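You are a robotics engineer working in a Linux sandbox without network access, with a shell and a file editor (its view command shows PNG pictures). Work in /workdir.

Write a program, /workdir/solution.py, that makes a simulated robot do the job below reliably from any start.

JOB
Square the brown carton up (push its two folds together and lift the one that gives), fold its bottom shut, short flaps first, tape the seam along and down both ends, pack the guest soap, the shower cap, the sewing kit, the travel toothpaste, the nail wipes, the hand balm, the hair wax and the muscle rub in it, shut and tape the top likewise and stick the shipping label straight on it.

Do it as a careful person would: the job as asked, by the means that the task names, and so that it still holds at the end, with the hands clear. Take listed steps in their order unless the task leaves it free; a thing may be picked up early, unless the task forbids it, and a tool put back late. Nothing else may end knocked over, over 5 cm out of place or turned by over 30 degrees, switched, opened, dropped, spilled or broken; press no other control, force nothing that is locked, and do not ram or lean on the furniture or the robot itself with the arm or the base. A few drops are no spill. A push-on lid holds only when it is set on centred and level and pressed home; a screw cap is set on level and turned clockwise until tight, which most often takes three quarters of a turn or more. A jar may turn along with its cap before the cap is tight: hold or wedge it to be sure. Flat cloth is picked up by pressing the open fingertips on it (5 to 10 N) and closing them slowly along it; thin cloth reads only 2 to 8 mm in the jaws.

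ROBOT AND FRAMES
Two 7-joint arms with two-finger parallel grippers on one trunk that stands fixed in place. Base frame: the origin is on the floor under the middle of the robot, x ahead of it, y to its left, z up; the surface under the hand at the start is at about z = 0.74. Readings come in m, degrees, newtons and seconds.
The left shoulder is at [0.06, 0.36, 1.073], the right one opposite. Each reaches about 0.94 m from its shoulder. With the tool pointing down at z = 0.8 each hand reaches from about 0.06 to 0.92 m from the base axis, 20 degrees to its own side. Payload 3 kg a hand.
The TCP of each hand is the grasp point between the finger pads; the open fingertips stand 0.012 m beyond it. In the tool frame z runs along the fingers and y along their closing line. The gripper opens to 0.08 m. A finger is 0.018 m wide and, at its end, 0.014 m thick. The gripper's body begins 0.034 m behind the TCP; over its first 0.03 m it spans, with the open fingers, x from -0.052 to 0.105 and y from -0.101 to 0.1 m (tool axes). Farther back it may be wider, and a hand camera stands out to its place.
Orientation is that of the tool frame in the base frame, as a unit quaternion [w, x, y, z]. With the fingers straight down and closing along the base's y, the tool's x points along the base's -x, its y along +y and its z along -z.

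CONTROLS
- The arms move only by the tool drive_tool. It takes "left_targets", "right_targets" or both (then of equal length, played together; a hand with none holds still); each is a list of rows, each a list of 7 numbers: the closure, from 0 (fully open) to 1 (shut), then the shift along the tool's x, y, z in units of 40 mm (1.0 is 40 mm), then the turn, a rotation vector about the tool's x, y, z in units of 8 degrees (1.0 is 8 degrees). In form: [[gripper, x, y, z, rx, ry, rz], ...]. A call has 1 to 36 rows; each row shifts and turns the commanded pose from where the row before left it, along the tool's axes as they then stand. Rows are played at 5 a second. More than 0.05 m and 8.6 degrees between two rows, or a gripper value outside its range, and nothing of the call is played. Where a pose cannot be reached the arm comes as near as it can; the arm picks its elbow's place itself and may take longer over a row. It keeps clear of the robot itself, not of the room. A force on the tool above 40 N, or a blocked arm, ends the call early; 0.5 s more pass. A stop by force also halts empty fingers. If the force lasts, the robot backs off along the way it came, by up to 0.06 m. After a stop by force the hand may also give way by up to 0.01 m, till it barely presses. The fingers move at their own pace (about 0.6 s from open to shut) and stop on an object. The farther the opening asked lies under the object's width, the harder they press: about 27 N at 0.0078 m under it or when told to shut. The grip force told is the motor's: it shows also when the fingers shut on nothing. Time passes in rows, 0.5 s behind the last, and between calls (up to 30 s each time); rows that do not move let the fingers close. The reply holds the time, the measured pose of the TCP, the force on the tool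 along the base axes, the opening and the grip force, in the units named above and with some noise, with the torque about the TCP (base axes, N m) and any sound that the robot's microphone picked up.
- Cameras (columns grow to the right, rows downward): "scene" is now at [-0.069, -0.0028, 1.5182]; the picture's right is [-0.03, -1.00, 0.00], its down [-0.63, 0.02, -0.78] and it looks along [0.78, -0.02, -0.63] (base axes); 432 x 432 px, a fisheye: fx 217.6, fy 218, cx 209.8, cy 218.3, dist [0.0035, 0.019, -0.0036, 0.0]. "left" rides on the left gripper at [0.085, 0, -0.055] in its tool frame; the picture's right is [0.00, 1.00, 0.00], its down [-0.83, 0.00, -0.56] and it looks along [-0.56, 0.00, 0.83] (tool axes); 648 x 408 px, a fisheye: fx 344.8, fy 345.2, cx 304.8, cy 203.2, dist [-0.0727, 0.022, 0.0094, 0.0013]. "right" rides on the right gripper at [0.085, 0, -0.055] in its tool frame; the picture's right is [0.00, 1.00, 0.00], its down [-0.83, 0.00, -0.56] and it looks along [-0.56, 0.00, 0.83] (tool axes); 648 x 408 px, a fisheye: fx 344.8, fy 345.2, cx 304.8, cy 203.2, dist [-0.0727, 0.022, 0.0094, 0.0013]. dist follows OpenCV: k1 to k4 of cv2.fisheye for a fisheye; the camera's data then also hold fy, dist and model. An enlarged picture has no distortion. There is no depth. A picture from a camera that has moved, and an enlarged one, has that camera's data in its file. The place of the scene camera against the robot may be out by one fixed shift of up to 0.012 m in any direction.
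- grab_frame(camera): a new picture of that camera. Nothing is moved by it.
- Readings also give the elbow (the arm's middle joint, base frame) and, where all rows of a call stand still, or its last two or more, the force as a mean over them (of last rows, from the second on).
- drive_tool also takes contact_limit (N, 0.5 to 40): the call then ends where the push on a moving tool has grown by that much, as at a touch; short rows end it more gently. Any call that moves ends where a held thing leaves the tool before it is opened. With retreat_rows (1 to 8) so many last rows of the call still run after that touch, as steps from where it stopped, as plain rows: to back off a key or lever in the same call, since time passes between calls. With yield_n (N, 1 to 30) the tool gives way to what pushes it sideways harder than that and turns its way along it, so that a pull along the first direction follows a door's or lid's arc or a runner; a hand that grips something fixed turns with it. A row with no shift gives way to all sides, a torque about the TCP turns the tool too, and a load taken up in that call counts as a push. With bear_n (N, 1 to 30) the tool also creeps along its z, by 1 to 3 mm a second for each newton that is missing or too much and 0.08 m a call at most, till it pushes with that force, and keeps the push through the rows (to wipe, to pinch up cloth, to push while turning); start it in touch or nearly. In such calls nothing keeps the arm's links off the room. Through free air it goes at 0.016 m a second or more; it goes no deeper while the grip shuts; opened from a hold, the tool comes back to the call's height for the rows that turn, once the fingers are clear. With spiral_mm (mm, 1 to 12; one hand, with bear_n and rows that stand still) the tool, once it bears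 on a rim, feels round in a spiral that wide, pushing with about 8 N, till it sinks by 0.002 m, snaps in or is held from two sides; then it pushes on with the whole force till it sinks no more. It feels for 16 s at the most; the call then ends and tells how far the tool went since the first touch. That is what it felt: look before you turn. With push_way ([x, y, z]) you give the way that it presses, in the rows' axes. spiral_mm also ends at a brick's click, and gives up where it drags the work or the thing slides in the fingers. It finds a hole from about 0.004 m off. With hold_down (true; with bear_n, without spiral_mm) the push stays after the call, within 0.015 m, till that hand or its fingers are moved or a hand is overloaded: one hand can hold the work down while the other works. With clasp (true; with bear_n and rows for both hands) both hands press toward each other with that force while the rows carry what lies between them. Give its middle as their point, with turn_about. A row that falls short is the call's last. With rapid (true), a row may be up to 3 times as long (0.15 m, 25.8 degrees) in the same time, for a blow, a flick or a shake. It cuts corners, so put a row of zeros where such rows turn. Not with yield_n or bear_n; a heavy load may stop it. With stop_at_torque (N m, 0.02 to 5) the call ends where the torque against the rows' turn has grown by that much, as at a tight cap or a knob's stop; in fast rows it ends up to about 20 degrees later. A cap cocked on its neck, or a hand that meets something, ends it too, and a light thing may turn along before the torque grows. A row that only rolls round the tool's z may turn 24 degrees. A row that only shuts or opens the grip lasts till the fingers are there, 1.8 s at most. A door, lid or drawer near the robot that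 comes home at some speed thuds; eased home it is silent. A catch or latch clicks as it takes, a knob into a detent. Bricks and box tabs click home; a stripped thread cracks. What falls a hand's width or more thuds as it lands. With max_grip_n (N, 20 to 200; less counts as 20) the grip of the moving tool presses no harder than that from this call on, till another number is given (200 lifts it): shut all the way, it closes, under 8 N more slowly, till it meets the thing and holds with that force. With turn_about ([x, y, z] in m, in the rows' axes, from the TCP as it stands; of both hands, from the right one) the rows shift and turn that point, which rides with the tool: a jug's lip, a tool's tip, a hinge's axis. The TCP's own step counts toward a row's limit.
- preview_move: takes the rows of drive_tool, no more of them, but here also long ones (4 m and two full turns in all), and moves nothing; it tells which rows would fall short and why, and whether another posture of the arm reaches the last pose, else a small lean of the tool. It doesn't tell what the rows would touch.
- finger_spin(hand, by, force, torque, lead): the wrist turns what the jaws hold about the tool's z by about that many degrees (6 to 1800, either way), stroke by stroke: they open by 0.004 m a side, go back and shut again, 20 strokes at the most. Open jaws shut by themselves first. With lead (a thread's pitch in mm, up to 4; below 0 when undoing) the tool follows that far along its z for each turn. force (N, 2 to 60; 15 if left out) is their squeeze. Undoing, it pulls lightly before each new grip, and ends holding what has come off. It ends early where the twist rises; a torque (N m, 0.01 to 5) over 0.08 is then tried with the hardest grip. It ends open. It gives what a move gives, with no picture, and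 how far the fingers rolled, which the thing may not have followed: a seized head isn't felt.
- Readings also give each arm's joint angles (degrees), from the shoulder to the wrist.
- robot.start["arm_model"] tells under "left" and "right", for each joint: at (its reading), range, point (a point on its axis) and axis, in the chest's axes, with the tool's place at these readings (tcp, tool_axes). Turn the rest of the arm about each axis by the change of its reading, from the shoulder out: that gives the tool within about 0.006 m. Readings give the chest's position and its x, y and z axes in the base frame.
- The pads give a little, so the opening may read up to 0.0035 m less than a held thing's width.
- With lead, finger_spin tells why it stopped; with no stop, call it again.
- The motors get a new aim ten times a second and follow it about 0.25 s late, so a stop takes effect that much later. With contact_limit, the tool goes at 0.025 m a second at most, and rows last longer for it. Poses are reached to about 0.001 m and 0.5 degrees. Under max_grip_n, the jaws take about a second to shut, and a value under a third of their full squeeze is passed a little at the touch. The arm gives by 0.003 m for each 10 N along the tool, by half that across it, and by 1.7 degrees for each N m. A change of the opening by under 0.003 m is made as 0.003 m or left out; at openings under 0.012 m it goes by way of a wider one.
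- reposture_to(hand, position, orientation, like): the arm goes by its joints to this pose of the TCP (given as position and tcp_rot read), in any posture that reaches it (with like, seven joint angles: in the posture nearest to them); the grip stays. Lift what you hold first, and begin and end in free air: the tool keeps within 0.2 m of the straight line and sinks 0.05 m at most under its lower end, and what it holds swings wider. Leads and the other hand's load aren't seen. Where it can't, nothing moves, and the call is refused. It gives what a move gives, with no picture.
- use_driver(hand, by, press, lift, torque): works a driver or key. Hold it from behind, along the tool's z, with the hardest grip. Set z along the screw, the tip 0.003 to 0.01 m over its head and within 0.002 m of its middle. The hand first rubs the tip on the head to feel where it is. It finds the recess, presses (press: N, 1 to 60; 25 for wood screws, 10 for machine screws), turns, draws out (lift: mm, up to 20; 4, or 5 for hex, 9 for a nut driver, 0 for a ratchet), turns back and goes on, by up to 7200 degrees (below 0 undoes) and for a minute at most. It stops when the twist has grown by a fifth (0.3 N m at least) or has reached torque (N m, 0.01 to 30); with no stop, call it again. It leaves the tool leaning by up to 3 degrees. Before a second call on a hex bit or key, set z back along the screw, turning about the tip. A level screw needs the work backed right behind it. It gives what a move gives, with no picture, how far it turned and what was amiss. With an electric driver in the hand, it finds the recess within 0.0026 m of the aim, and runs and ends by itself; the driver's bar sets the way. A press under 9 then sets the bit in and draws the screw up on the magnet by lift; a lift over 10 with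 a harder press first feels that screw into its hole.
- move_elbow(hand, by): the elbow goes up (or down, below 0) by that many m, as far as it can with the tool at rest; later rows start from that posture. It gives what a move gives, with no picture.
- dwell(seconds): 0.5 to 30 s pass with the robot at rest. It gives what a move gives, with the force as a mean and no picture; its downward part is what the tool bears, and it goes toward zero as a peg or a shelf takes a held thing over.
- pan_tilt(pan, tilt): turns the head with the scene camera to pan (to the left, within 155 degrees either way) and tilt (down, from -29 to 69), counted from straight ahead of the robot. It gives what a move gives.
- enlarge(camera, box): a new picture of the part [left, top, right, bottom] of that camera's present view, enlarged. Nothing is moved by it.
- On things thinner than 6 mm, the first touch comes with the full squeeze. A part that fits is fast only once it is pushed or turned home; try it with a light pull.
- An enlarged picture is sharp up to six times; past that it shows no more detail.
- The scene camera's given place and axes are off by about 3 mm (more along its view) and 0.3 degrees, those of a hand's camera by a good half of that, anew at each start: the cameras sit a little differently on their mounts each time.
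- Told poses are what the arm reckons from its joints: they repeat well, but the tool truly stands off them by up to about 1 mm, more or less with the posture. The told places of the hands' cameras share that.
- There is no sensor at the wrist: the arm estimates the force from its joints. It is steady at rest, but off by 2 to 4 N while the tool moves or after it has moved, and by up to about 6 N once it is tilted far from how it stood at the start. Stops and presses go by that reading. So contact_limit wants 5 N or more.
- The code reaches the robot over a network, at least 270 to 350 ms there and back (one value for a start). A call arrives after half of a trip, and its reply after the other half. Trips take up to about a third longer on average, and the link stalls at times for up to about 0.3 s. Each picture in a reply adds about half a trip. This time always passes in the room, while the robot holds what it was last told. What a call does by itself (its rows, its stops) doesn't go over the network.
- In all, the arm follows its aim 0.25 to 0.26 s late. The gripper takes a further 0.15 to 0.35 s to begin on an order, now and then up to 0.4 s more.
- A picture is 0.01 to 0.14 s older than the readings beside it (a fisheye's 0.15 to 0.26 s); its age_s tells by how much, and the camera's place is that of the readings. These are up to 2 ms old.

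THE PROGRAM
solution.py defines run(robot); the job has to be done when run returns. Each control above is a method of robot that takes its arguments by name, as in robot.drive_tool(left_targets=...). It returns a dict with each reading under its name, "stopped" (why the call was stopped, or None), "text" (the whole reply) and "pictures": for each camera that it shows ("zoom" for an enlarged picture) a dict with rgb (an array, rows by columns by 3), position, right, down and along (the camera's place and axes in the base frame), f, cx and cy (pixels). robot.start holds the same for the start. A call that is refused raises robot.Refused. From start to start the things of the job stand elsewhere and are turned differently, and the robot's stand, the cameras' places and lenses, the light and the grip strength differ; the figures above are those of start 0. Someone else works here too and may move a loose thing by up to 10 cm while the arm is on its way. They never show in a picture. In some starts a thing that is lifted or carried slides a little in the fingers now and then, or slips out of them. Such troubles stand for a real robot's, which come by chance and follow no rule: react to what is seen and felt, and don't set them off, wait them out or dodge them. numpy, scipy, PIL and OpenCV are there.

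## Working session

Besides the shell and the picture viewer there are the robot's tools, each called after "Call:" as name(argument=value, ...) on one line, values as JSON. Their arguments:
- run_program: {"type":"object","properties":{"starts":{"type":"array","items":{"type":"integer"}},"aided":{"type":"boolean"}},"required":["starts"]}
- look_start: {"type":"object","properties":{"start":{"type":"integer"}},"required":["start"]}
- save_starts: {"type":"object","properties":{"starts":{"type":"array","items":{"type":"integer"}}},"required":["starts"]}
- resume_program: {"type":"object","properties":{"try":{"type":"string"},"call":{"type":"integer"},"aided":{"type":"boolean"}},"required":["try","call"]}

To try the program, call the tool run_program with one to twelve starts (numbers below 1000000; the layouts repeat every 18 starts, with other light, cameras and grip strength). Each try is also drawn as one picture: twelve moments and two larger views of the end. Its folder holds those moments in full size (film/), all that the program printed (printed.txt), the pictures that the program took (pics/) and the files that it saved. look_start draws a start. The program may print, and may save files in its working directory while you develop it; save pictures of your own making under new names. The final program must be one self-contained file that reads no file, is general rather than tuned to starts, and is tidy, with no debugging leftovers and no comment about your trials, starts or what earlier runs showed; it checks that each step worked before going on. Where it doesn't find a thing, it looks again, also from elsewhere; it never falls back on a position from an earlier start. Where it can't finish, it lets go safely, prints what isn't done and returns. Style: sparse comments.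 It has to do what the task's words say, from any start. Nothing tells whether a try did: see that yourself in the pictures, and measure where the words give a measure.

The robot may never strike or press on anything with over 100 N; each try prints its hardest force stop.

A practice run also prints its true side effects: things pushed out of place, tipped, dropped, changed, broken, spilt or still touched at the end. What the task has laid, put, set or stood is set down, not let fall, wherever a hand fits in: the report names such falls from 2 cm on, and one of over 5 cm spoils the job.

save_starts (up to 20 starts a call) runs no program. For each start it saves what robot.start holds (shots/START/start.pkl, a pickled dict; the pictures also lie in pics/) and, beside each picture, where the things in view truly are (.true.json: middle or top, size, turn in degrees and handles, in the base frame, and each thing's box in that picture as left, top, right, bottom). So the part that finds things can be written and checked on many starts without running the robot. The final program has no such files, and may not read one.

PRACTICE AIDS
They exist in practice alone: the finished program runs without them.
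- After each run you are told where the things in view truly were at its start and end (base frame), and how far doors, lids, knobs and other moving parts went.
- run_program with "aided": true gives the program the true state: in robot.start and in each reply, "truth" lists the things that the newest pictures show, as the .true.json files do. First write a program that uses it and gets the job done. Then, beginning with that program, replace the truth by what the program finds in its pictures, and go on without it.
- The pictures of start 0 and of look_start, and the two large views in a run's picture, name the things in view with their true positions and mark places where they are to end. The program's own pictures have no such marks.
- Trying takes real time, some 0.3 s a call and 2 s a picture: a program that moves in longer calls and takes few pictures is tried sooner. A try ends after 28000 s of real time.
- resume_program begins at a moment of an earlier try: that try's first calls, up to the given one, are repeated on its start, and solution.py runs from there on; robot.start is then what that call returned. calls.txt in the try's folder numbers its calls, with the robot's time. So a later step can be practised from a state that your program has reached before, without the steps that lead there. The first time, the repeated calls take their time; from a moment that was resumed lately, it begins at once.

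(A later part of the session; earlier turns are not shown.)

```bash
cd /workdir; cat src/h_job.py
```

```text
# ---------------------------------------------------------------- the job

def within(frame, poses):
    return {hand: frame @ np.array(path) for hand, path in poses.items()}


def through(poses):
    return {hand: [pair[hand] for pair in poses] for hand in SIDE}


def require(condition, trouble):
    if not condition:
        raise Trouble(trouble)


class Job:
    def __init__(self, robot):
        self.arms = Arms(robot)
        self.table = self.clutter = self.spot = self.gun = self.label = None
        self.tube, self.angle = None, 0
        self.carton, self.height, self.flaps = None, TALL, np.zeros(4)
        self.goods, self.unpacked = [], list(GOODS)
        self.held = None

    def let_go(self):
        """Sets down what a hand still holds, where it came from, and lifts both hands clear."""
        arms = self.arms
        arms.sync(*SIDE)
        if self.held:
            (hand, home), self.held = self.held, None
            if arms.width(hand) > .015:
                arms.travel(self.carry_height(), **{hand: raised(home, .02)})
                arms.go(**{hand: raised(home, .001)}, speed=.03)
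        for hand in SIDE:
            if arms.opening[hand] < arms.width(hand) - .002:
                arms.jaws(hand, min(arms.width(hand) + .015, .08))
        away = {hand: (0, .03 * side * (arms.aim[hand][2, 2] > -.5), .01) for hand, side in SIDE.items()}
        arms.move_by(**away)
        arms.move_by(**{hand: (0, 0, max(0, 1 - arms.aim[hand][2, 3])) for hand in SIDE})

    def look_again(self):
        if self.spot is None:
            return
        if self.unpacked:
            self.look_for_goods()
        if self.carton is None:
            self.look_at_tube()
        else:
            self.look_at_carton(self.carton, self.flaps)

    def attempt(self, step, tries):
        for left in reversed(range(tries)):
            try:
                return step()
            except Trouble:
                self.let_go()
                if not left:
                    raise
            self.look_again()

    # ------------------------------------------------------------ looking

    def fixtures(self):
        return [part for pose, shape in ((self.gun, GUN), (self.label, FEEDER)) if pose is not None for part in placed(pose, shape)]

    def loose(self, but=None):
        return [part for good in self.goods if good is not but for part in good.shape()]

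    def card(self):
        if self.carton is None:
            return placed(self.tube, tube_shape(self.angle if self.angle > 6 else 0))
        return placed(self.carton, carton_shape(self.height, self.flaps))

    def overviews(self):
        """Pictures of the whole table, each time from elsewhere."""
        for x, aside in ((.66, 0), (.6, -.08), (.64, .07)):
            views = []
            self.arms.opening.update(left=.08, right=.08)
            for y in ((.33, -.18), (.08, -.48)):
                self.arms.travel(1.05, **{hand: tool((x, y[i] + aside, 1.11), 0, -12) for i, hand in enumerate(SIDE)})
                views += [self.arms.view(hand) for hand in SIDE]
            yield views

    def survey(self):
        for views in self.overviews():
            self.table = find_table(views)
            self.gun, self.label = find_gun(views, self.table), find_label(views, self.table)
            tube = find_tube(views, self.table, self.fixtures())
            if tube and self.gun is not None and self.label is not None:
                self.tube, self.angle = tube
                if self.see_goods(views):
                    break
        else:
            raise Trouble('not all things of the job were found')
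        self.clutter = find_clutter(views, self.table, self.fixtures() + self.card() + self.loose())
        x = max(.645, Plan.POINTS[self.table][:, 0].min() + .1)
        self.spot = flat(x, max(0, self.gun[1, 3] + .34), -400 * (x - .645))

    def see_goods(self, views):
        self.goods = find_goods(views, self.table, self.fixtures() + self.card(), self.unpacked)
        return len(self.goods) == len(self.unpacked)

    def look_for_goods(self):
        require(any(self.see_goods(views) for views in self.overviews()), 'one of the goods is lost')

    def close_views(self):
        """Pictures of the carton's place from the front corners, each time from elsewhere."""
        x, y = self.spot[:2, 3]
        height = 1.12 if self.height > TOP else 1.05
        for back, aside in ((.13, .22), (.17, .16), (.08, .27)):
            self.arms.opening.update(left=0, right=0)
            self.arms.travel(height - .06, **both(lambda side: tool((x - back, y + side * aside, height))))
            yield [self.arms.view(hand) for hand in SIDE]

    def look_at_tube(self):
        for views in self.close_views():
            if found := find_tube(views, self.table, self.fixtures() + self.loose()):
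                self.tube, self.angle = found
                return
        raise Trouble('the carton does not lie where it should')

    def look_at_carton(self, expected, flaps):
        for views in self.close_views():
            if found := find_carton(views, self.table, self.fixtures() + self.loose(), self.height, expected, flaps):
                self.carton, self.flaps = found
                return views
        raise Trouble('the carton does not stand as it should')

    # ------------------------------------------------------------ goods

    def obstacles(self, parts):
        return Obstacles(np.maximum(Plan.heights(self.fixtures() + parts), self.clutter))

    def carry_height(self):
        return .88 if self.carton is None else .96

    def flat_spot(self):
        return flat(self.spot[0, 3], self.spot[1, 3] + .036, 0)

    def lane(self):
        """The part of the table that the carton, the hands and the gun need."""
        room = [block((-.3, x), (-.3, y), [1]) for x, y in ((.105, .245), (.135, .155), (.275, .05))]
        parts = placed(flat(*self.spot[:2, 3], 0), room)
        if self.carton is None:
            parts += [np.vstack(placed(self.tube, tube_shape(0)) + placed(self.flat_spot(), tube_shape(0)))]
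        return Plan.grown(Plan.heights(parts), .008) > 0

    def open_carton(self):
        return placed(raised(self.spot, TOP), carton_shape(TOP, (0, 0, -78, -78)))

    def approach(self, good, hand, pose, opening):
        """Brings the hand over the good, has a close look, and goes down to `pose` in the good's frame."""
        arms = self.arms
        other, = set(SIDE) - {hand}
        parked = tool((.5, .45 * SIDE[other], 1.05))
        if apart(arms.aim[other], parked)[0] > .02:
            arms.travel(self.carry_height(), **{other: parked})
        arms.opening[hand] = max(opening, .04)
        arms.travel(self.carry_height(), **{hand: raised(good.pose @ pose, .06)})
        evidence = good_evidence([arms.view(hand)], self.table, self.fixtures() + self.card() + self.loose(good))
        seen, fit = evidence.locate(good.shape(np.eye(4)), *good.pose[:2, 3], [yaw_of(good.pose)], .004)
        if good.round:
            seen[:3, :3] = good.pose[:3, :3]
        distance, angle = apart(seen, good.pose)
        require(fit > .2 and distance < .012 and angle < 15, f'the {good.name} is not where it was')
        good.pose, arms.opening[hand] = seen, opening
        arms.go(**{hand: [raised(seen @ pose, z) for z in (.06, .03)]}, speed=.06)
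        arms.go(**{hand: seen @ pose}, contact_limit=12)

    def take(self, good, grip):
        self.approach(good, grip.hand, grip.pose, grip.opening)
        require(abs(self.arms.jaws(grip.hand, 0) - grip.width) < .005, f'the {good.name} is not well gripped')
        self.held = grip.hand, good.pose @ grip.pose

    def draw_near(self, candidates):
        for good in candidates:
            if plan := pull(good, self.obstacles(self.card() + self.loose(good))):
                hand, press, path = plan
                move = inverse(good.pose) @ path
                self.approach(good, hand, raised(press, .004), 0)
                self.arms.go(**{hand: good.pose @ raised(press, -.003)}, speed=.02)
                self.arms.go(**{hand: good.pose @ move @ raised(press, -.003)}, speed=.04, spin=15)
                self.arms.move_by(**{hand: (0, 0, .06)})
                good.pose = good.pose @ move[-1]
                return True

    def release(self, good, grip, slack):
        width = self.arms.width(grip.hand)
        require(width > .015, f'the {good.name} slipped out')
        self.arms.jaws(grip.hand, min(width + slack, .08))
        self.held = None
        self.arms.move_by(**{grip.hand: (0, 0, self.carry_height() - self.arms.aim[grip.hand][2, 3])})

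    def set_aside(self, candidates):
        """Moves one of these goods to a free place."""
        later = self.obstacles(self.open_carton())
        allowed = (Plan.depth(self.table) > .025) & ~self.lane()
        for good in candidates:
            now = self.obstacles(self.card() + self.loose(good))
            plans = [(*free_place(good, grip, now, later, allowed), grip) for grip in grips(good, now, False)[:4]]
            cost, place, grip = min(plans, key=lambda plan: plan[0] + plan[2].cost, default=(np.inf, None, None))
            if cost < np.inf:
                self.take(good, grip)
                self.arms.travel(self.carry_height(), **{grip.hand: raised(place @ grip.pose, .02)})
                self.arms.go(**{grip.hand: raised(place @ grip.pose, .001)}, speed=.03)
                self.release(good, grip, grip.opening - grip.width)
                good.pose = place
                return True

    def make_room(self):
        """Clears the carton's lane of goods, and slides the flat carton to its spot."""
        later = self.obstacles(self.open_carton())
        for _ in range(3 * len(GOODS)):
            lane = self.lane()
            awkward = [good for good in self.goods if Plan.at(lane, good.shape()[0]).any() or not grips(good, later, True)]
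            awkward.sort(key=lambda good: good.pose[0, 3])
            if self.set_aside(awkward):
                continue
            distance, angle = apart(self.tube, self.flat_spot())
            if self.angle < 12 and (distance > .012 or angle > 4):
                self.slide_flat()
            elif not self.draw_near(awkward):
                require(not any(Plan.at(lane, good.shape()[0]).any() for good in self.goods), 'goods stay in the way')
                return
        raise Trouble('the goods stay in the way')

    def put_in(self, good, grip):
        x, y, behind = BERTHS[good.name]
        heading = 180 if x < 0 else 0
        berth = self.carton @ shift(x, y, LONG_CREASE + CARD - .034) @ turn('z', heading) @ tool((-behind, 0, 0))
        self.take(good, grip)
        self.arms.travel(self.carry_height(), **{grip.hand: raised(berth, self.carry_height() - berth[2, 3])})
        self.arms.go(**{grip.hand: raised(berth, .075)}, speed=.12)
        try:
            self.arms.go(**{grip.hand: berth}, contact_limit=12)
        except Trouble:
            require(self.arms.pose(grip.hand)[2, 3] < berth[2, 3] + .02, f'the {good.name} does not go in')
        self.release(good, grip, .012)
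        self.goods.remove(good)
        self.unpacked.remove(good.name)

    def pack(self):
        for _ in range(2 * len(GOODS)):
            for good in self.goods:
                if ways := grips(good, self.obstacles(self.card() + self.loose(good)), True):
                    self.put_in(good, ways[0])
                    break
            else:
                if not self.goods:
                    return self.look_at_carton(self.carton, self.flaps)
                require(self.set_aside(self.goods) or self.draw_near(self.goods), 'the goods cannot be reached')
        raise Trouble('the goods cannot be taken')

    # ------------------------------------------------------------ the carton

    def slide_flat(self):
        def pressing(pose, z):
            return within(pose, {'left': fingertip((-.02, .05, z), 0, 15, 1), 'right': fingertip((0, -.2, z), -90)})
        goal = self.flat_spot()
        self.arms.opening.update(left=.04, right=.04)
        self.arms.travel(.9, **pressing(self.tube, .025))
        self.arms.go(**pressing(self.tube, .0055), speed=.03, rest=1)
        self.arms.go(**through([pressing(blend(self.tube, goal, share), .0055) for share in (.5, 1)]), speed=.08, spin=15, rest=1)
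        self.arms.go(**pressing(goal, .03))
        self.look_at_tube()

    def bend_open(self):
        arms, tube, start = self.arms, self.tube, self.angle
        arms.opening.update(left=.06, right=.06)
        if start < 12:
            arms.travel(.9, **within(raised(tube, .025), squeezing(2.3, -.006)))
            arms.go(**within(tube, squeezing(2.3, -.006)), speed=.03, rest=1)
            arms.go(**within(tube, squeezing(2.3, .017)), speed=.03, rest=2)
            lifting = [squeezing(*pair) for pair in ((6, .016), (10, .014), (15, .01), (20, .007), (30, .004), (35, .003))]
            arms.go(**within(tube, through(lifting)), speed=.03, rest=1)
            start = 35
        else:
            arms.travel(1, **within(raised(tube, .03), bending(start, start, .015)))
            arms.go(**within(tube, through([bending(start, start, .015), bending(start, start)])), speed=.05)
        arms.go(**within(tube, through([bending(angle) for angle in np.linspace(start, 137, 21)])), speed=.06, rest=2)
        back = [bending(130), bending(120), bending(110, 90), bending(100, 90), bending(90, 82)]
        arms.go(**within(tube, through(back)), speed=.06)
        arms.move_by(left=(0, .03, .02), right=(0, -.03, .02))

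    def square_up(self):
        for _ in range(6):
            distance, angle = apart(self.tube, self.flat_spot())
            if self.angle > 72:
                return
            if self.angle < 12 and (distance > .012 or angle > 4):
                self.slide_flat()
            else:
                self.bend_open()
                self.look_at_tube()
        raise Trouble('the carton does not open')

    def tip_over(self, start, hold, half, end, lift):
        """Clasps the carton, whose middle is at `start`, and tips it forward by a quarter turn to stand at `end`."""
        def at(share, z, squeeze=.007):
            middle = blend(start, end, share)
            return clasping(raised(middle, z - middle[2, 3]) @ turn('y', 90 * share) @ hold, half - squeeze)
        arms = self.arms
        arms.opening.update(left=.04, right=.04)
        arms.go(**at(0, start[2, 3] + .05, -.045), rest=1)
        arms.sync(*SIDE)
        arms.go(**at(0, start[2, 3], -.012), speed=.1)
        arms.go(**at(0, start[2, 3]), speed=.03, rest=2)
        require(arms.force('left')[1] - arms.force('right')[1] > 10, 'the carton is not between the hands')
        path = (0, start[2, 3] + .03), (.17, lift), (.5, lift + .005), (.8, lift), (1, end[2, 3] + .015)
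        arms.go(**through([at(*step) for step in path]), speed=.08, spin=22, rest=1)
        arms.go(**at(1, end[2, 3] + .001), speed=.02, rest=2)
        arms.go(**at(1, end[2, 3] + .001, -.02), speed=.08)

    def stand_up(self):
        middle = self.tube @ shift(0, -(WIDE / 2 + .028) * cos(self.angle), FLANK)
        end = flat(self.spot[0, 3] + .02, self.spot[1, 3], 0, TABLE + TALL)
        self.tip_over(middle, shift(0, 0, .028) @ turn('y', -30), END, end, .9)
        self.arms.move_by(left=(0, .02, .1), right=(0, -.02, .1))
        self.look_at_carton(end @ turn('z', 90), np.zeros(4))

    def straighten(self):
        """Turns and shifts the carton to its spot by a pinch on a long flap."""
        goal = raised(self.spot, self.height)
        pinch = tool((0, FLANK - CARD / 2, TALL - .015), 180)
        for _ in range(3):
            distance, angle = apart(self.carton, goal)
            if distance < .012 and angle < 4:
                return
            self.arms.opening['left'] = .04
            self.arms.travel(goal[2, 3] + .17, left=raised(self.carton @ pinch, .04))
            self.arms.go(left=self.carton @ pinch, speed=.08)
            self.arms.jaws('left', 0)
            self.arms.go(left=[raised(blend(self.carton, goal, share), .002) @ pinch for share in np.linspace(0, 1, 7)], speed=.1, spin=30)
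            self.arms.go(left=goal @ pinch, speed=.02)
            self.arms.jaws('left', .04)
            self.arms.move_by(left=(0, 0, .05))
            self.look_at_carton(goal, self.flaps)
        raise Trouble('the carton cannot be turned')

    def fold_short_bottom(self):
        def tuck(angles, gap=0.):
            return within(self.carton, both(lambda side: [tucking_across(side, angle, gap) for angle in angles]))
        self.arms.opening.update(left=.08, right=.08)
        self.arms.travel(1.05, **within(raised(self.carton, .04), both(lambda side: tucking_across(side, 0, .025))))
        self.arms.go(**tuck([0], .015))
        self.arms.go(**tuck(np.linspace(0, 150, 13)), speed=.05, rest=2)
        self.arms.go(**tuck(np.linspace(150, 60, 7)), speed=.08)
        self.arms.move_by(left=(0, .03, .09), right=(0, -.03, .09))
        self.look_at_carton(self.carton, (85, 85, 0, 0))
        require(min(self.flaps[:2]) > 45, 'the short bottom flaps are not folded')

    def fold_long_bottom(self):
        def fold(angles, gap=0.):
            return within(self.carton, both(lambda side: [folding(side, angle, gap) for angle in angles]))
        arms = self.arms
        arms.opening.update(left=.06, right=.06)
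        arms.travel(1.05, **within(raised(self.carton, .04), both(lambda side: folding(side, 0, .035))))
        arms.go(**fold([0], .012))
        arms.go(**fold(np.linspace(0, 90, 10)), speed=.05, rest=1)
        arms.go(**fold(np.linspace(80, 30, 5)), speed=.08)
        arms.move_by(left=(0, .03, .05), right=(0, -.03, .05))
        self.look_at_carton(self.carton, (90, 90, 45, 45))
        require(min(self.flaps[2:]) > 25, 'the long bottom flaps are not folded')

    def shut_bottom(self):
        arms = self.arms
        arms.opening['left'] = .07
        arms.travel(1.02, left=self.carton @ straddling(.08))
        arms.go(left=self.carton @ straddling(.029), speed=.08, rest=1)
        for gap, opening, speed in ((.009, .058, .05), (-.009, .05, .03)):
            arms.opening['left'] = opening
            arms.go(left=self.carton @ straddling(gap), speed=speed)
        self.tape()

    def turn_over(self):
        middle = self.carton
        on_end, upright = (flat(*self.spot[:2, 3], 0, TABLE + z) for z in (END, TOP))
        self.tip_over(middle, shift(0, 0, .015) @ turn('y', -55), FLANK, on_end, .92)
        self.tip_over(on_end, shift(-.04, 0, 0) @ turn('y', -90), FLANK, upright, .92)
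        self.arms.move_by(left=(0, .04, .1), right=(0, -.04, .1))
        self.height = TOP
        self.look_at_carton(upright, np.zeros(4))
        self.straighten()

    def splay(self):
        def push(angles, gap=0.):
            return within(self.carton, both(lambda side: [splaying(side, angle, gap) for angle in angles]))
        arms = self.arms
        arms.opening.update(left=.06, right=.06)
        arms.travel(.98, **within(raised(self.carton, .06), both(lambda side: splaying(side, 0, .016))))
        arms.go(**push([0], .016), speed=.1)
        arms.go(**push(np.linspace(0, -145, 13)), speed=.06, rest=2)
        arms.go(**push(np.linspace(-145, -30, 7)), speed=.1)
        arms.move_by(left=(0, 0, .08), right=(0, 0, .08))
        self.look_at_carton(self.carton, (0, 0, -78, -78))
        require(max(self.flaps[2:]) < -60, 'the long top flaps are not spread')

    def fold_short_top(self):
        def tuck(angles, gap=0.):
            return within(self.carton, both(lambda side: [tucking(side, angle, gap) for angle in angles]))
        arms = self.arms
        arms.opening.update(left=.08, right=0)
        arms.travel(.98, **both(lambda side: shift(0, .05 * side, .07) @ self.carton @ tucking(side, 0, .012)))
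        arms.go(**within(raised(self.carton, .06), both(lambda side: tucking(side, 0, .012))))
        arms.go(**tuck([0], .012), speed=.1)
        arms.go(**tuck(np.linspace(0, 112, 9)), speed=.06, rest=2)
        arms.go(**tuck(np.linspace(112, 40, 7)), speed=.1)
        arms.move_by(left=(0, 0, .07), right=(0, 0, .07))
        arms.move_by(left=(0, .12, 0), right=(0, -.12, 0))
        self.look_at_carton(self.carton, (55, 55, *self.flaps[2:]))
        require(min(self.flaps[:2]) > 35, 'the short top flaps are not folded')

    def shut_top(self):
        def shove(side, angles, gap=0.):
            return [carton @ shoving(side, angle, gap, .06 if side < 0 else 0) for angle in angles]
        arms, carton = self.arms, self.carton
        arms.opening.update(left=0, right=.05)
        arms.travel(.98, left=carton @ palming(.12), right=shift(0, -.03, .08) @ shove(-1, [-78], .02)[0])
        arms.go(carton @ palming(.05), shove(-1, [-78], .02), speed=.1)
        arms.go([carton @ palming(.01), carton @ palming(-.005)], speed=.04, rest=1)
        arms.go(right=shove(-1, np.linspace(-78, 62, 13)), speed=.08, rest=1)
        arms.go(carton @ palming(.1), speed=.08)
        arms.opening['left'] = .05
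        arms.go(shift(0, .03, .1) @ shove(1, [-78], .02)[0], shove(-1, (70, 80, 88)), speed=.1)
        arms.go(shove(1, [-78], .02), shove(-1, [90], -.002), speed=.1, rest=1)
        arms.go(shove(1, np.linspace(-78, 80, 14)), speed=.08, rest=2)
        arms.go(shove(1, np.linspace(70, -20, 6)) + [shift(0, .02, .05) @ shove(1, [-20])[0]], speed=.1)
        arms.opening['left'] = .058
        arms.travel(0, left=raised(carton @ straddling(.012, 0), .05))
        arms.go(carton @ straddling(.012, 0), speed=.1)
        arms.go([carton @ straddling(0, angle) for angle in np.linspace(0, 80, 7)], speed=.06)
        arms.go(carton @ straddling(-.009), speed=.03, rest=1)
        arms.move_by(right=(0, -.08, .08))
        self.tape()

    # ------------------------------------------------------------ tape

    def gun_grip(self):
        """The grip on the gun's handle, tilted no more than it takes to keep the hand off the label's feeder."""
        feeder = Obstacles(Plan.heights(placed(self.label, FEEDER)))
        tilts = np.arange(0, 15, 2)
        poses = np.array([self.gun @ GUN_GRIP @ turn('x', tilt) for tilt in tilts])
        best = np.isfinite(feeder.cost('right', poses, .055)).argmax()
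        return poses[best], tilts[best]

    def take_gun(self):
        arms = self.arms
        arms.opening['right'] = .055
        arms.travel(.93, right=self.gun @ shift(-.04, 0, .16) @ GUN_GRIP)
        found = find_gun([arms.view('right')], self.table, self.gun)
        require(found is not None, 'the tape gun is not where it was')
        self.gun = found
        grip, _ = self.gun_grip()
        arms.travel(0, right=raised(grip, .04))
        arms.go(right=grip, contact_limit=12)
        require(abs(arms.jaws('right', 0) - HANDLE) < .005, 'the tape gun is not well gripped')

    def over_gun(self):
        return shift(.66, self.gun[1, 3], max(.97, self.carton[2, 3] + .15)) @ tool((0, 0, 0))

    def put_gun_back(self):
        arms = self.arms
        grip, tilt = self.gun_grip()
        home = raised(grip, .001 + .08 * sin(tilt))
        out = (arms.aim['right'] @ ROLLER - self.carton)[:3, 3]
        if abs(out[1]) < .15:
            arms.move_by(right=.04 * out / np.linalg.norm(out) + (0, 0, .015))
            arms.go(right=[shift(0, -.14, .06) @ arms.aim['right'], self.over_gun()])
        arms.travel(.88, right=raised(home, .03))
        arms.go(right=home, speed=.03, rest=1)
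        arms.jaws('right', .06)
        arms.move_by(right=(0, 0, .15))

    def tape(self):
        """The left hand already holds both long flaps down."""
        self.take_gun()
        try:
            self.roll_tape()
        finally:
            if self.arms.width('right') > .015:
                self.put_gun_back()
        self.arms.move_by(left=(0, .02, .06))
        self.look_at_carton(self.carton, np.full(4, 90))
        require(min(self.flaps) > 70, 'the tape does not hold the flaps')

    def roll_tape(self):
        """Up the far end, along the seam and down the near end, where the blade cuts it."""
        arms, r, tail = self.arms, ROLLER_RADIUS, TOP - .065
        error = np.zeros(3)

        def roll(*points, **options):
            arms.go(right=[self.carton @ shift(error) @ rolling(*point) for point in points], **{'speed': .035, **options})

        def bear(point, axis, preload):
            """Moves on until the roller lags behind its aim by the preload."""
            for _ in range(4):
                roll(point, speed=.02, rest=1)
                lag = (inverse(self.carton) @ (arms.pose('right') - arms.aim['right']) @ ROLLER)[axis, 3]
                if abs(preload - lag) < .002:
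                    return
                error[axis] -= preload - lag
            raise Trouble('the tape gun does not meet the carton')

        arms.go(right=[raised(arms.aim['right'], .1), self.over_gun()], speed=.15)
        above = self.carton @ rolling(END + .025, TOP + .05, 0)
        arms.go(right=[shift(0, -.15, 0) @ above, above], rest=1)
        arms.sync('right')
        roll((END + .025, tail, 0), speed=.1)
        bear((END + r - .007, tail, 0), 0, .007)
        arms.said = ''
        roll((END + r - .007, TOP + r, 0), (END - .002, TOP + r + .001, 0), (END - .008, TOP + r + .001, 0), speed=.03)
        bear((END - .015, TOP + r - .004, 0), 2, .0035)
        roll((END - .04, TOP + r - .004, 0))
        require('heard: rip' in arms.said, 'the tape did not stick to the far end')
        arms.go([self.carton @ straddling(.014), self.carton @ steadying(.01)])
        arms.go(self.carton @ steadying(-.008), speed=.03)
        for x, tilt in ((0, 5), (.015 - END, 10)):
            roll((x, TOP + r - .004, tilt), speed=.04)
        roll(*[(.015 * (1 - share) - END, TOP + r - .004, 10 + 50 * share) for share in np.linspace(0, 1, 6)], speed=.08, spin=20)
        roll(*[(-END - (r - .002) * sin(angle), TOP + (r - .004) * cos(angle), 60) for angle in (0, 30, 60, 90)], speed=.03)
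        roll((.005 - END - r, TOP - .015, 60), (.005 - END - r, tail, 60), speed=.03, rest=1)
        roll((-.005 - END - r, tail, 60), (-.005 - END - r, TOP - .04, 55), (-END - r, TOP - .04, 45), spin=15)
        arms.said = ''
        for deeper in (.002, .004, .006):
            roll((deeper - END - r, TOP - .04, 40), spin=15, rest=2)
            if 'snap' in arms.said:
                break

    # ------------------------------------------------------------ the label

    def stick_label(self):
        def pinching(back):
            return raised(self.label, LABEL_HEIGHT + .001) @ tool((-.031, 0, 0), 0, 56, 90) @ shift(0, 0, -.0175 - back)

        def laying(slope, x, z):
            return place @ tool((x, 0, z), 0, 90 - slope, 90)

        def pinning(x, y, gap):
            return place @ fingertip((x, y, gap), -90, 45, -1)

        arms = self.arms
        place = self.carton @ shift(0, -.036, TOP)
        arms.opening['right'] = .05
        arms.travel(.98, left=tool((.55, .35, 1)), right=self.label @ tool((-.05, 0, LABEL_HEIGHT + .14), 0, 14))
        found = find_label([arms.view('right')], self.table, self.label)
        require(found is not None, 'the label is not where it was')
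        self.label = found
        arms.reposture('right', raised(pinching(.05), .1), [-30, 45, 15, 100, 135, 20, -65])
        arms.go(right=pinching(.04), speed=.1)
        arms.go(right=pinching(0), speed=.04)
        arms.jaws('right', 0)
        arms.go(right=[self.label @ shift(x, 0, z) @ inverse(self.label) @ pinching(0) for x, z in ((-.01, .02), (-.03, .12))], speed=.05)
        arms.reposture('right', tool((.6, -.25, 1.02), 170), [10, 10, 10, 115, 0, 55, -150])
        arms.reposture('right', laying(35, -.011, .14), [40, 35, -5, 115, -114, 32, -117])
        arms.opening['left'] = .052
        arms.travel(0, left=shift(0, .1, 0) @ pinning(.0725, .025, .05))
        path = (35, -.011, .085), (35, -.014, .072), (42, -.026, .056), (50, -.035, .038), (58, -.038, .022)
        arms.go(right=[laying(*step) for step in path], speed=.04, spin=15)
        arms.go(pinning(.0725, .025, .012), speed=.1)
        arms.go(pinning(.0725, .025, -.006), speed=.03, rest=1)
        arms.jaws('right', .012)
        arms.go(right=[laying(58, x, z) for x, z in ((-.044, .021), (-.056, .021), (-.064, .022), (-.08, .025))], speed=.02)
        arms.go(right=[laying(58, -.1, .08), shift(0, -.2, .06) @ laying(58, -.1, .08)])
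        arms.move_by(left=(0, 0, .015))
        arms.opening['left'] = .042
        for x in (.021, .007, -.007, -.021):
            arms.go(pinning(x, .005, .008), speed=.05, rest=1)
            arms.go(pinning(x, .005, -.005), speed=.03, rest=1)
            arms.go(pinning(x, .005, .008), speed=.05)
        arms.move_by(left=(0, .1, .1))
        arms.reposture('right', tool((.6, -.25, 1.02), 170), [10, 10, 10, 115, 0, 55, -150])
        self.look_at_carton(self.carton, self.flaps)
```

```bash
cd /workdir; cat src/g_poses.py src/z_run.py; cat dev/x6.py; cat src/b_shapes.py
```

```text
# ---------------------------------------------------------------- where the hands go, in the carton's frames

def way(degrees):
    return np.array([cos(degrees), sin(degrees)])


def at_folds(left, right, left_lean, right_lean):
    """A fingertip of each hand at (y, z) on the lying carton, the cameras facing each other."""
    return {'left': fingertip((0, *left), 90, -left_lean, -1), 'right': fingertip((0, *right), -90, right_lean, -1)}


def squeezing(angle, squeeze):
    """The left fold held down and the right one lifted, both pushed together."""
    left = LONG / 2 + .002 - squeeze + CARD * sin(angle) * (angle > 30), np.interp(angle, (15, 35), (.0036, .0061))
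    right = -LONG / 2 - WIDE * cos(angle) + squeeze, WIDE * sin(angle) - .004
    return at_folds(left, right, 10, np.interp(angle, (10, 40), (8, 0)))


def bending(angle, wall=None, gap=0.):
    """The tube bent to an angle; it rolls up on its right lower edge, so that its right wall stands at `wall`."""
    wall = np.interp(angle, (0, 35, 50, 60, 90, 120, 150), (0, 35, 48, 52, 65, 82, 100)) if wall is None else wall
    foot = np.array([-LONG / 2 + np.interp(angle, (35, 90, 150), (0, -.02, 0)), CARD])
    up, out, lean = way(180 - wall), CARD * way(90 - wall) + (gap, 0), .4 * max(0, angle - 70)
    left = foot + LONG * way(angle - wall) + .01 * up + out
    right = foot + WIDE * up - out - .007 * way(180 - max(wall, 90 - lean))
    return at_folds(left, right, max(10, wall - 28), -lean)


def clasping(frame, half):
    return both(lambda side: frame @ fingertip((0, side * half, 0), 90 * side, -80, -1))


def on_flap(angle, along, off, out=WIDE / 2, crease=LONG_CREASE):
    """The point (outward, up) that lies `along` a flap from its crease and `off` its outer face."""
    return (out + CARD / 2, crease) + along * way(90 + angle) + (off + CARD / 2) * way(angle)


def on_short_flap(angle, along, off):
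    return on_flap(angle, along, off, LONG / 2, SHORT_CREASE)


def tucking_across(side, angle, gap=0.):
    """The back of a wide open finger on a short flap, while the seam runs from left to right."""
    out, z = on_short_flap(angle, .035, gap)
    return turn('z', -90) @ fingertip((0, side * (out + .053), z))


def tucking(side, angle, gap=0.):
    """A finger of the open left hand on the near short flap, the shut right hand on the far one."""
    thick, aside = (.013, .0465) if side > 0 else (.026, 0)
    out, z = on_short_flap(angle, .05, gap + thick / 2 * abs(cos(angle)) + .003 * sin(angle))
    return fingertip((-side * (out + aside), 0, z), 90 * side, -20)


def on_long_flap(side, angle, along, lean, gap=0., face=1, x=0.):
    """Fingertips on the outer (1) or inner (-1) face of a long flap."""
    out, z = on_flap(angle, along, face * (CARD / 2 + gap + HALF_FINGER * abs(cos(angle + lean))) - CARD / 2)
    return fingertip((x, side * out, z), -90 * side, lean)


def folding(side, angle, gap=0.):
    return on_long_flap(side, angle, .05, np.interp(angle, (0, 90), (45, 30)), gap)


def splaying(side, angle, gap=0.):
    return on_long_flap(side, angle, .045, 15, gap, -1)


def shoving(side, angle, gap=0., x=0.):
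    """Fingers that slant by 45 degrees: their backs lift a splayed long flap by its edge, then their tips fold it."""
    if angle >= -45:
        return on_long_flap(side, angle, np.interp(angle, (-45, 20), (.06, .048)), 45, gap, x=x)
    out, z = on_flap(angle, FLAP, 0) - .015 * way(45) - (HALF_FINGER + gap) * way(135)
    return fingertip((x, side * out, z), -90 * side, 45)


def palming(gap):
    """The left hand's body across both short flaps, its shut fingers between them."""
    return tool((0, .042, SHORT_CREASE + CARD / 2 + gap), -90, -5) @ shift(0, 0, .034)


def straddling(gap, angle=90):
    """The left hand's fingers on either side of the seam at its near end, the outer one on the left flap."""
    out, z = on_flap(angle, .048, gap)
    return fingertip((-.097, out - .029, z), 0, 20, -1)


def steadying(gap):
    return fingertip((0, .06, TOP + gap), -90, 40, -1)


GUN_GRIP = tool((-.044, -.0175, .027), 0, 25) @ turn('z', -16)
ROLLER = inverse(GUN_GRIP) @ shift(.1415, -.0505, .029)
ROLLER_RADIUS, HANDLE = .012, .022


def rolling(x, z, tilt):
    """The hand that holds the gun nose down, its roller across the seam at (x, z), tilted toward the robot."""
    return shift(x, 0, z) @ turn('y', 90 - tilt) @ turn('x', 90) @ inverse(ROLLER)


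def run(robot):
    job = Job(robot)
    steps = [
        ('finding the things', job.survey, 2),
        ('making room', job.make_room, 6),
        ('squaring the carton up', job.square_up, 3),
        ('standing it on end', job.stand_up, 3),
        ('folding the short bottom flaps', job.fold_short_bottom, 3),
        ('turning it seam forward', job.straighten, 3),
        ('folding the long bottom flaps', job.fold_long_bottom, 3),
        ('taping the bottom', job.shut_bottom, 4),
        ('turning it over', job.turn_over, 3),
        ('spreading the top flaps', job.splay, 3),
        ('packing the goods', job.pack, 8),
        ('folding the short top flaps', job.fold_short_top, 3),
        ('shutting and taping the top', job.shut_top, 4),
        ('sticking the label on', job.stick_label, 3),
    ]
    for done, (_, step, tries) in enumerate(steps):
        try:
            job.attempt(step, tries)
        except Trouble as trouble:
            print(f'Stopped because {trouble}. Not done:', ', '.join(name for name, *_ in steps[done:]))
            return
def exp(r):
    a=Arms(r); a.opening['right']=.055
    gun=flat(.732,-.354,-2)
    def look(z=False):
        r.grab_frame(camera='right'); t=r.truth['red tape gun']; G=a.pose('right')@inverse(GUN_GRIP)
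        c=apply(inverse(G),t['centre'])-(0,0,.029); h=apply(inverse(G),t['handles'][0]); d=c+(0,0,.029)-h
        r.say('gun in hand',(c*1e3).round(1),(h*1e3).round(1),'pry',np.degrees(np.arctan2(d[1],d[0])).round(1),'droop',np.degrees(np.arctan2(d[2],d[0])).round(1),t['tilt'])
    wide=gun@GUN_GRIP@turn('z',-7)
    a.travel(0,right=raised(wide,.05))
    a.go(right=wide,contact_limit=12); a.go(right=gun@GUN_GRIP,rest=1); a.jaws('right',0); a.go(right=a.aim['right'],rest=2); look()
    a.go(right=raised(a.aim['right'],.1),speed=.15); look()
    a.go(right=shift(.66+.044,-.355,1.016-.027)@GUN_GRIP,speed=.15)
    carton=flat(.648,.0005,-1,TABLE+TALL); R=ROLLER_RADIUS; tail=TOP-.065
    above = carton @ rolling(END + .025, TOP + .05, 0)
    a.go(right=[shift(0, -.15, 0) @ above, above], rest=1); a.sync('right'); look()
    def roll(*p,**k): a.go(right=[carton@rolling(*q) for q in p],**{'speed':.035,**k})
    def lag(): r.say('lag',(inverse(carton) @ (a.pose('right') - a.aim['right']) @ ROLLER)[:3, 3]*1e3)
    error=np.zeros(3)
    def roll(*p,**k): a.go(right=[carton@shift(error)@rolling(*q) for q in p],**{'speed':.035,**k})
    def bear(point, axis, preload):
        for _ in range(6):
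            roll(point, speed=.02, rest=1); lag()
            l = (inverse(carton) @ (a.pose('right') - a.aim['right']) @ ROLLER)[axis, 3]
            if abs(preload - l) < .0012: return
            error[axis] -= preload - l
    roll((END+.025,tail,0),speed=.1); a.said=''
    bear((END+R-.007,tail,0),0,.007); r.say('error',error); look()
    roll((END+R-.007,tail+.02,0),speed=.03); lag()
    roll((END+R-.007,tail+.05,0),speed=.03); lag(); look()
    roll((END + R - .007, TOP + R, 0), (END - .002, TOP + R + .001, 0), (END - .008, TOP + R + .001, 0), speed=.03); lag()
    bear((END - .015, TOP + R - .004, 0), 2, .0035); r.say('error',error)
    roll((END - .04, TOP + R - .004, 0)); lag(); look()
    a.opening['left']=.05
    a.go([carton @ straddling(.014), carton @ steadying(.01)])
    a.go(carton @ steadying(-.008), speed=.03)
    for x, tilt in ((0, 5), (.015 - END, 10)): roll((x, TOP + R - .004, tilt), speed=.04); lag()
    look()
    roll(*[(.015 * (1 - share) - END, TOP + R - .004, 10 + 50 * share) for share in np.linspace(0, 1, 6)], speed=.08, spin=20); lag(); look()
    roll(*[(-END - (R - .002) * sin(angle), TOP + (R - .004) * cos(angle), 60) for angle in (0, 30, 60, 90)], speed=.03); lag()
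    roll((.005 - END - R, TOP - .015, 60), (.005 - END - R, tail, 60), speed=.03, rest=1); lag(); look()
    roll((-.005 - END - R, tail, 60), (-.005 - END - R, TOP - .04, 55), (-END - R, TOP - .04, 45), spin=15); a.said=''
    for deeper in (.002, .004, .006):
        roll((deeper - END - R, TOP - .04, 40), spin=15, rest=2); lag()
        if 'snap' in a.said: break
    a.move_by(right=(-.04,0,.02)); look()
    a.go(right=shift(0,-.14,.06)@a.aim['right'])
    r.enlarge(camera='scene',box=[170,150,260,240])


# ---------------------------------------------------------------- shapes, each a list of convex parts

GUN_RED = [block((-.153, -.023), (-.027, -.008), (.016, .044)), drum(.034, .009, .037, [.053])]
GUN = GUN_RED + [drum(.034, .009, .054, (0, .058)), block((-.03, .154), (-.063, -.01), (0, .055))]
LABEL = [block((-LABEL_LONG / 2, LABEL_LONG / 2), (-LABEL_WIDE / 2, LABEL_WIDE / 2), [LABEL_HEIGHT])]
FEEDER = LABEL + [block((-.03, .08), (-.058, .058), (0, LABEL_HEIGHT))]


def tube_shape(angle):
    """The carton on its side, from flat (0) to square (90), about the middle of the wall that it lies on."""
    low = [(y, z) for y in (LONG / 2 + .001, -LONG / 2 - .001) for z in (.001, .009)]
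    high = [(y - WIDE * cos(angle), z + WIDE * sin(angle)) for y, z in low]
    return [np.array([[x, y, z] for x in (-TALL, TALL) for y, z in low + high])]


def carton_shape(height, flaps):
    """The upright carton about its middle; the flaps (near, far, left, right) count inward from upright."""
    parts = [block((-END, END), (-FLANK, FLANK), (-height, LONG_CREASE))]
    for heading, angle in zip((180, 0, 90, -90), flaps):
        out, half, crease = (LONG / 2, WIDE / 2, SHORT_CREASE) if heading % 180 == 0 else (WIDE / 2, LONG / 2, LONG_CREASE)
        hinge = turn('z', heading) @ shift(out + CARD / 2, 0, crease) @ turn('y', -angle)
        parts.append(apply(hinge, block((-CARD / 2, CARD / 2), (-half, half), (0, FLAP))))
    return parts


def hand_points(opening):
    across = np.linspace(-.101, .101, 15)
    fingers = [[x, side * (opening / 2 + y), z] for side in (-1, 1) for x in (-.009, 0, .009)
               for y, z in ((0, TIP), (.007, TIP), (.014, TIP), (.014, -.004), (.02, -.018), (.025, -.03))]
    return np.vstack([fingers, block((-.02, 0, .02), across, [-.034]), block((-.03, .03), across, (-.06, -.1)),
                      block([-.052], (-.016, 0, .016), (-.04, -.06, -.082)),
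                      block((.073, .09, .107), (-.014, 0, .014), (-.045, -.08)), drum(0, 0, .046, (-.11, -.15, -.2))])


@dataclass(eq=False)
class Good:
    name: str
    size: tuple
    round: bool
    pose: np.ndarray

    def shape(self, pose=None):
        a, b, height = self.size
        part = drum(0, 0, a / 2, (0, height)) if self.round else block((-a / 2, a / 2), (-b / 2, b / 2), (0, height))
        return [apply(self.pose if pose is None else pose, part)]
```

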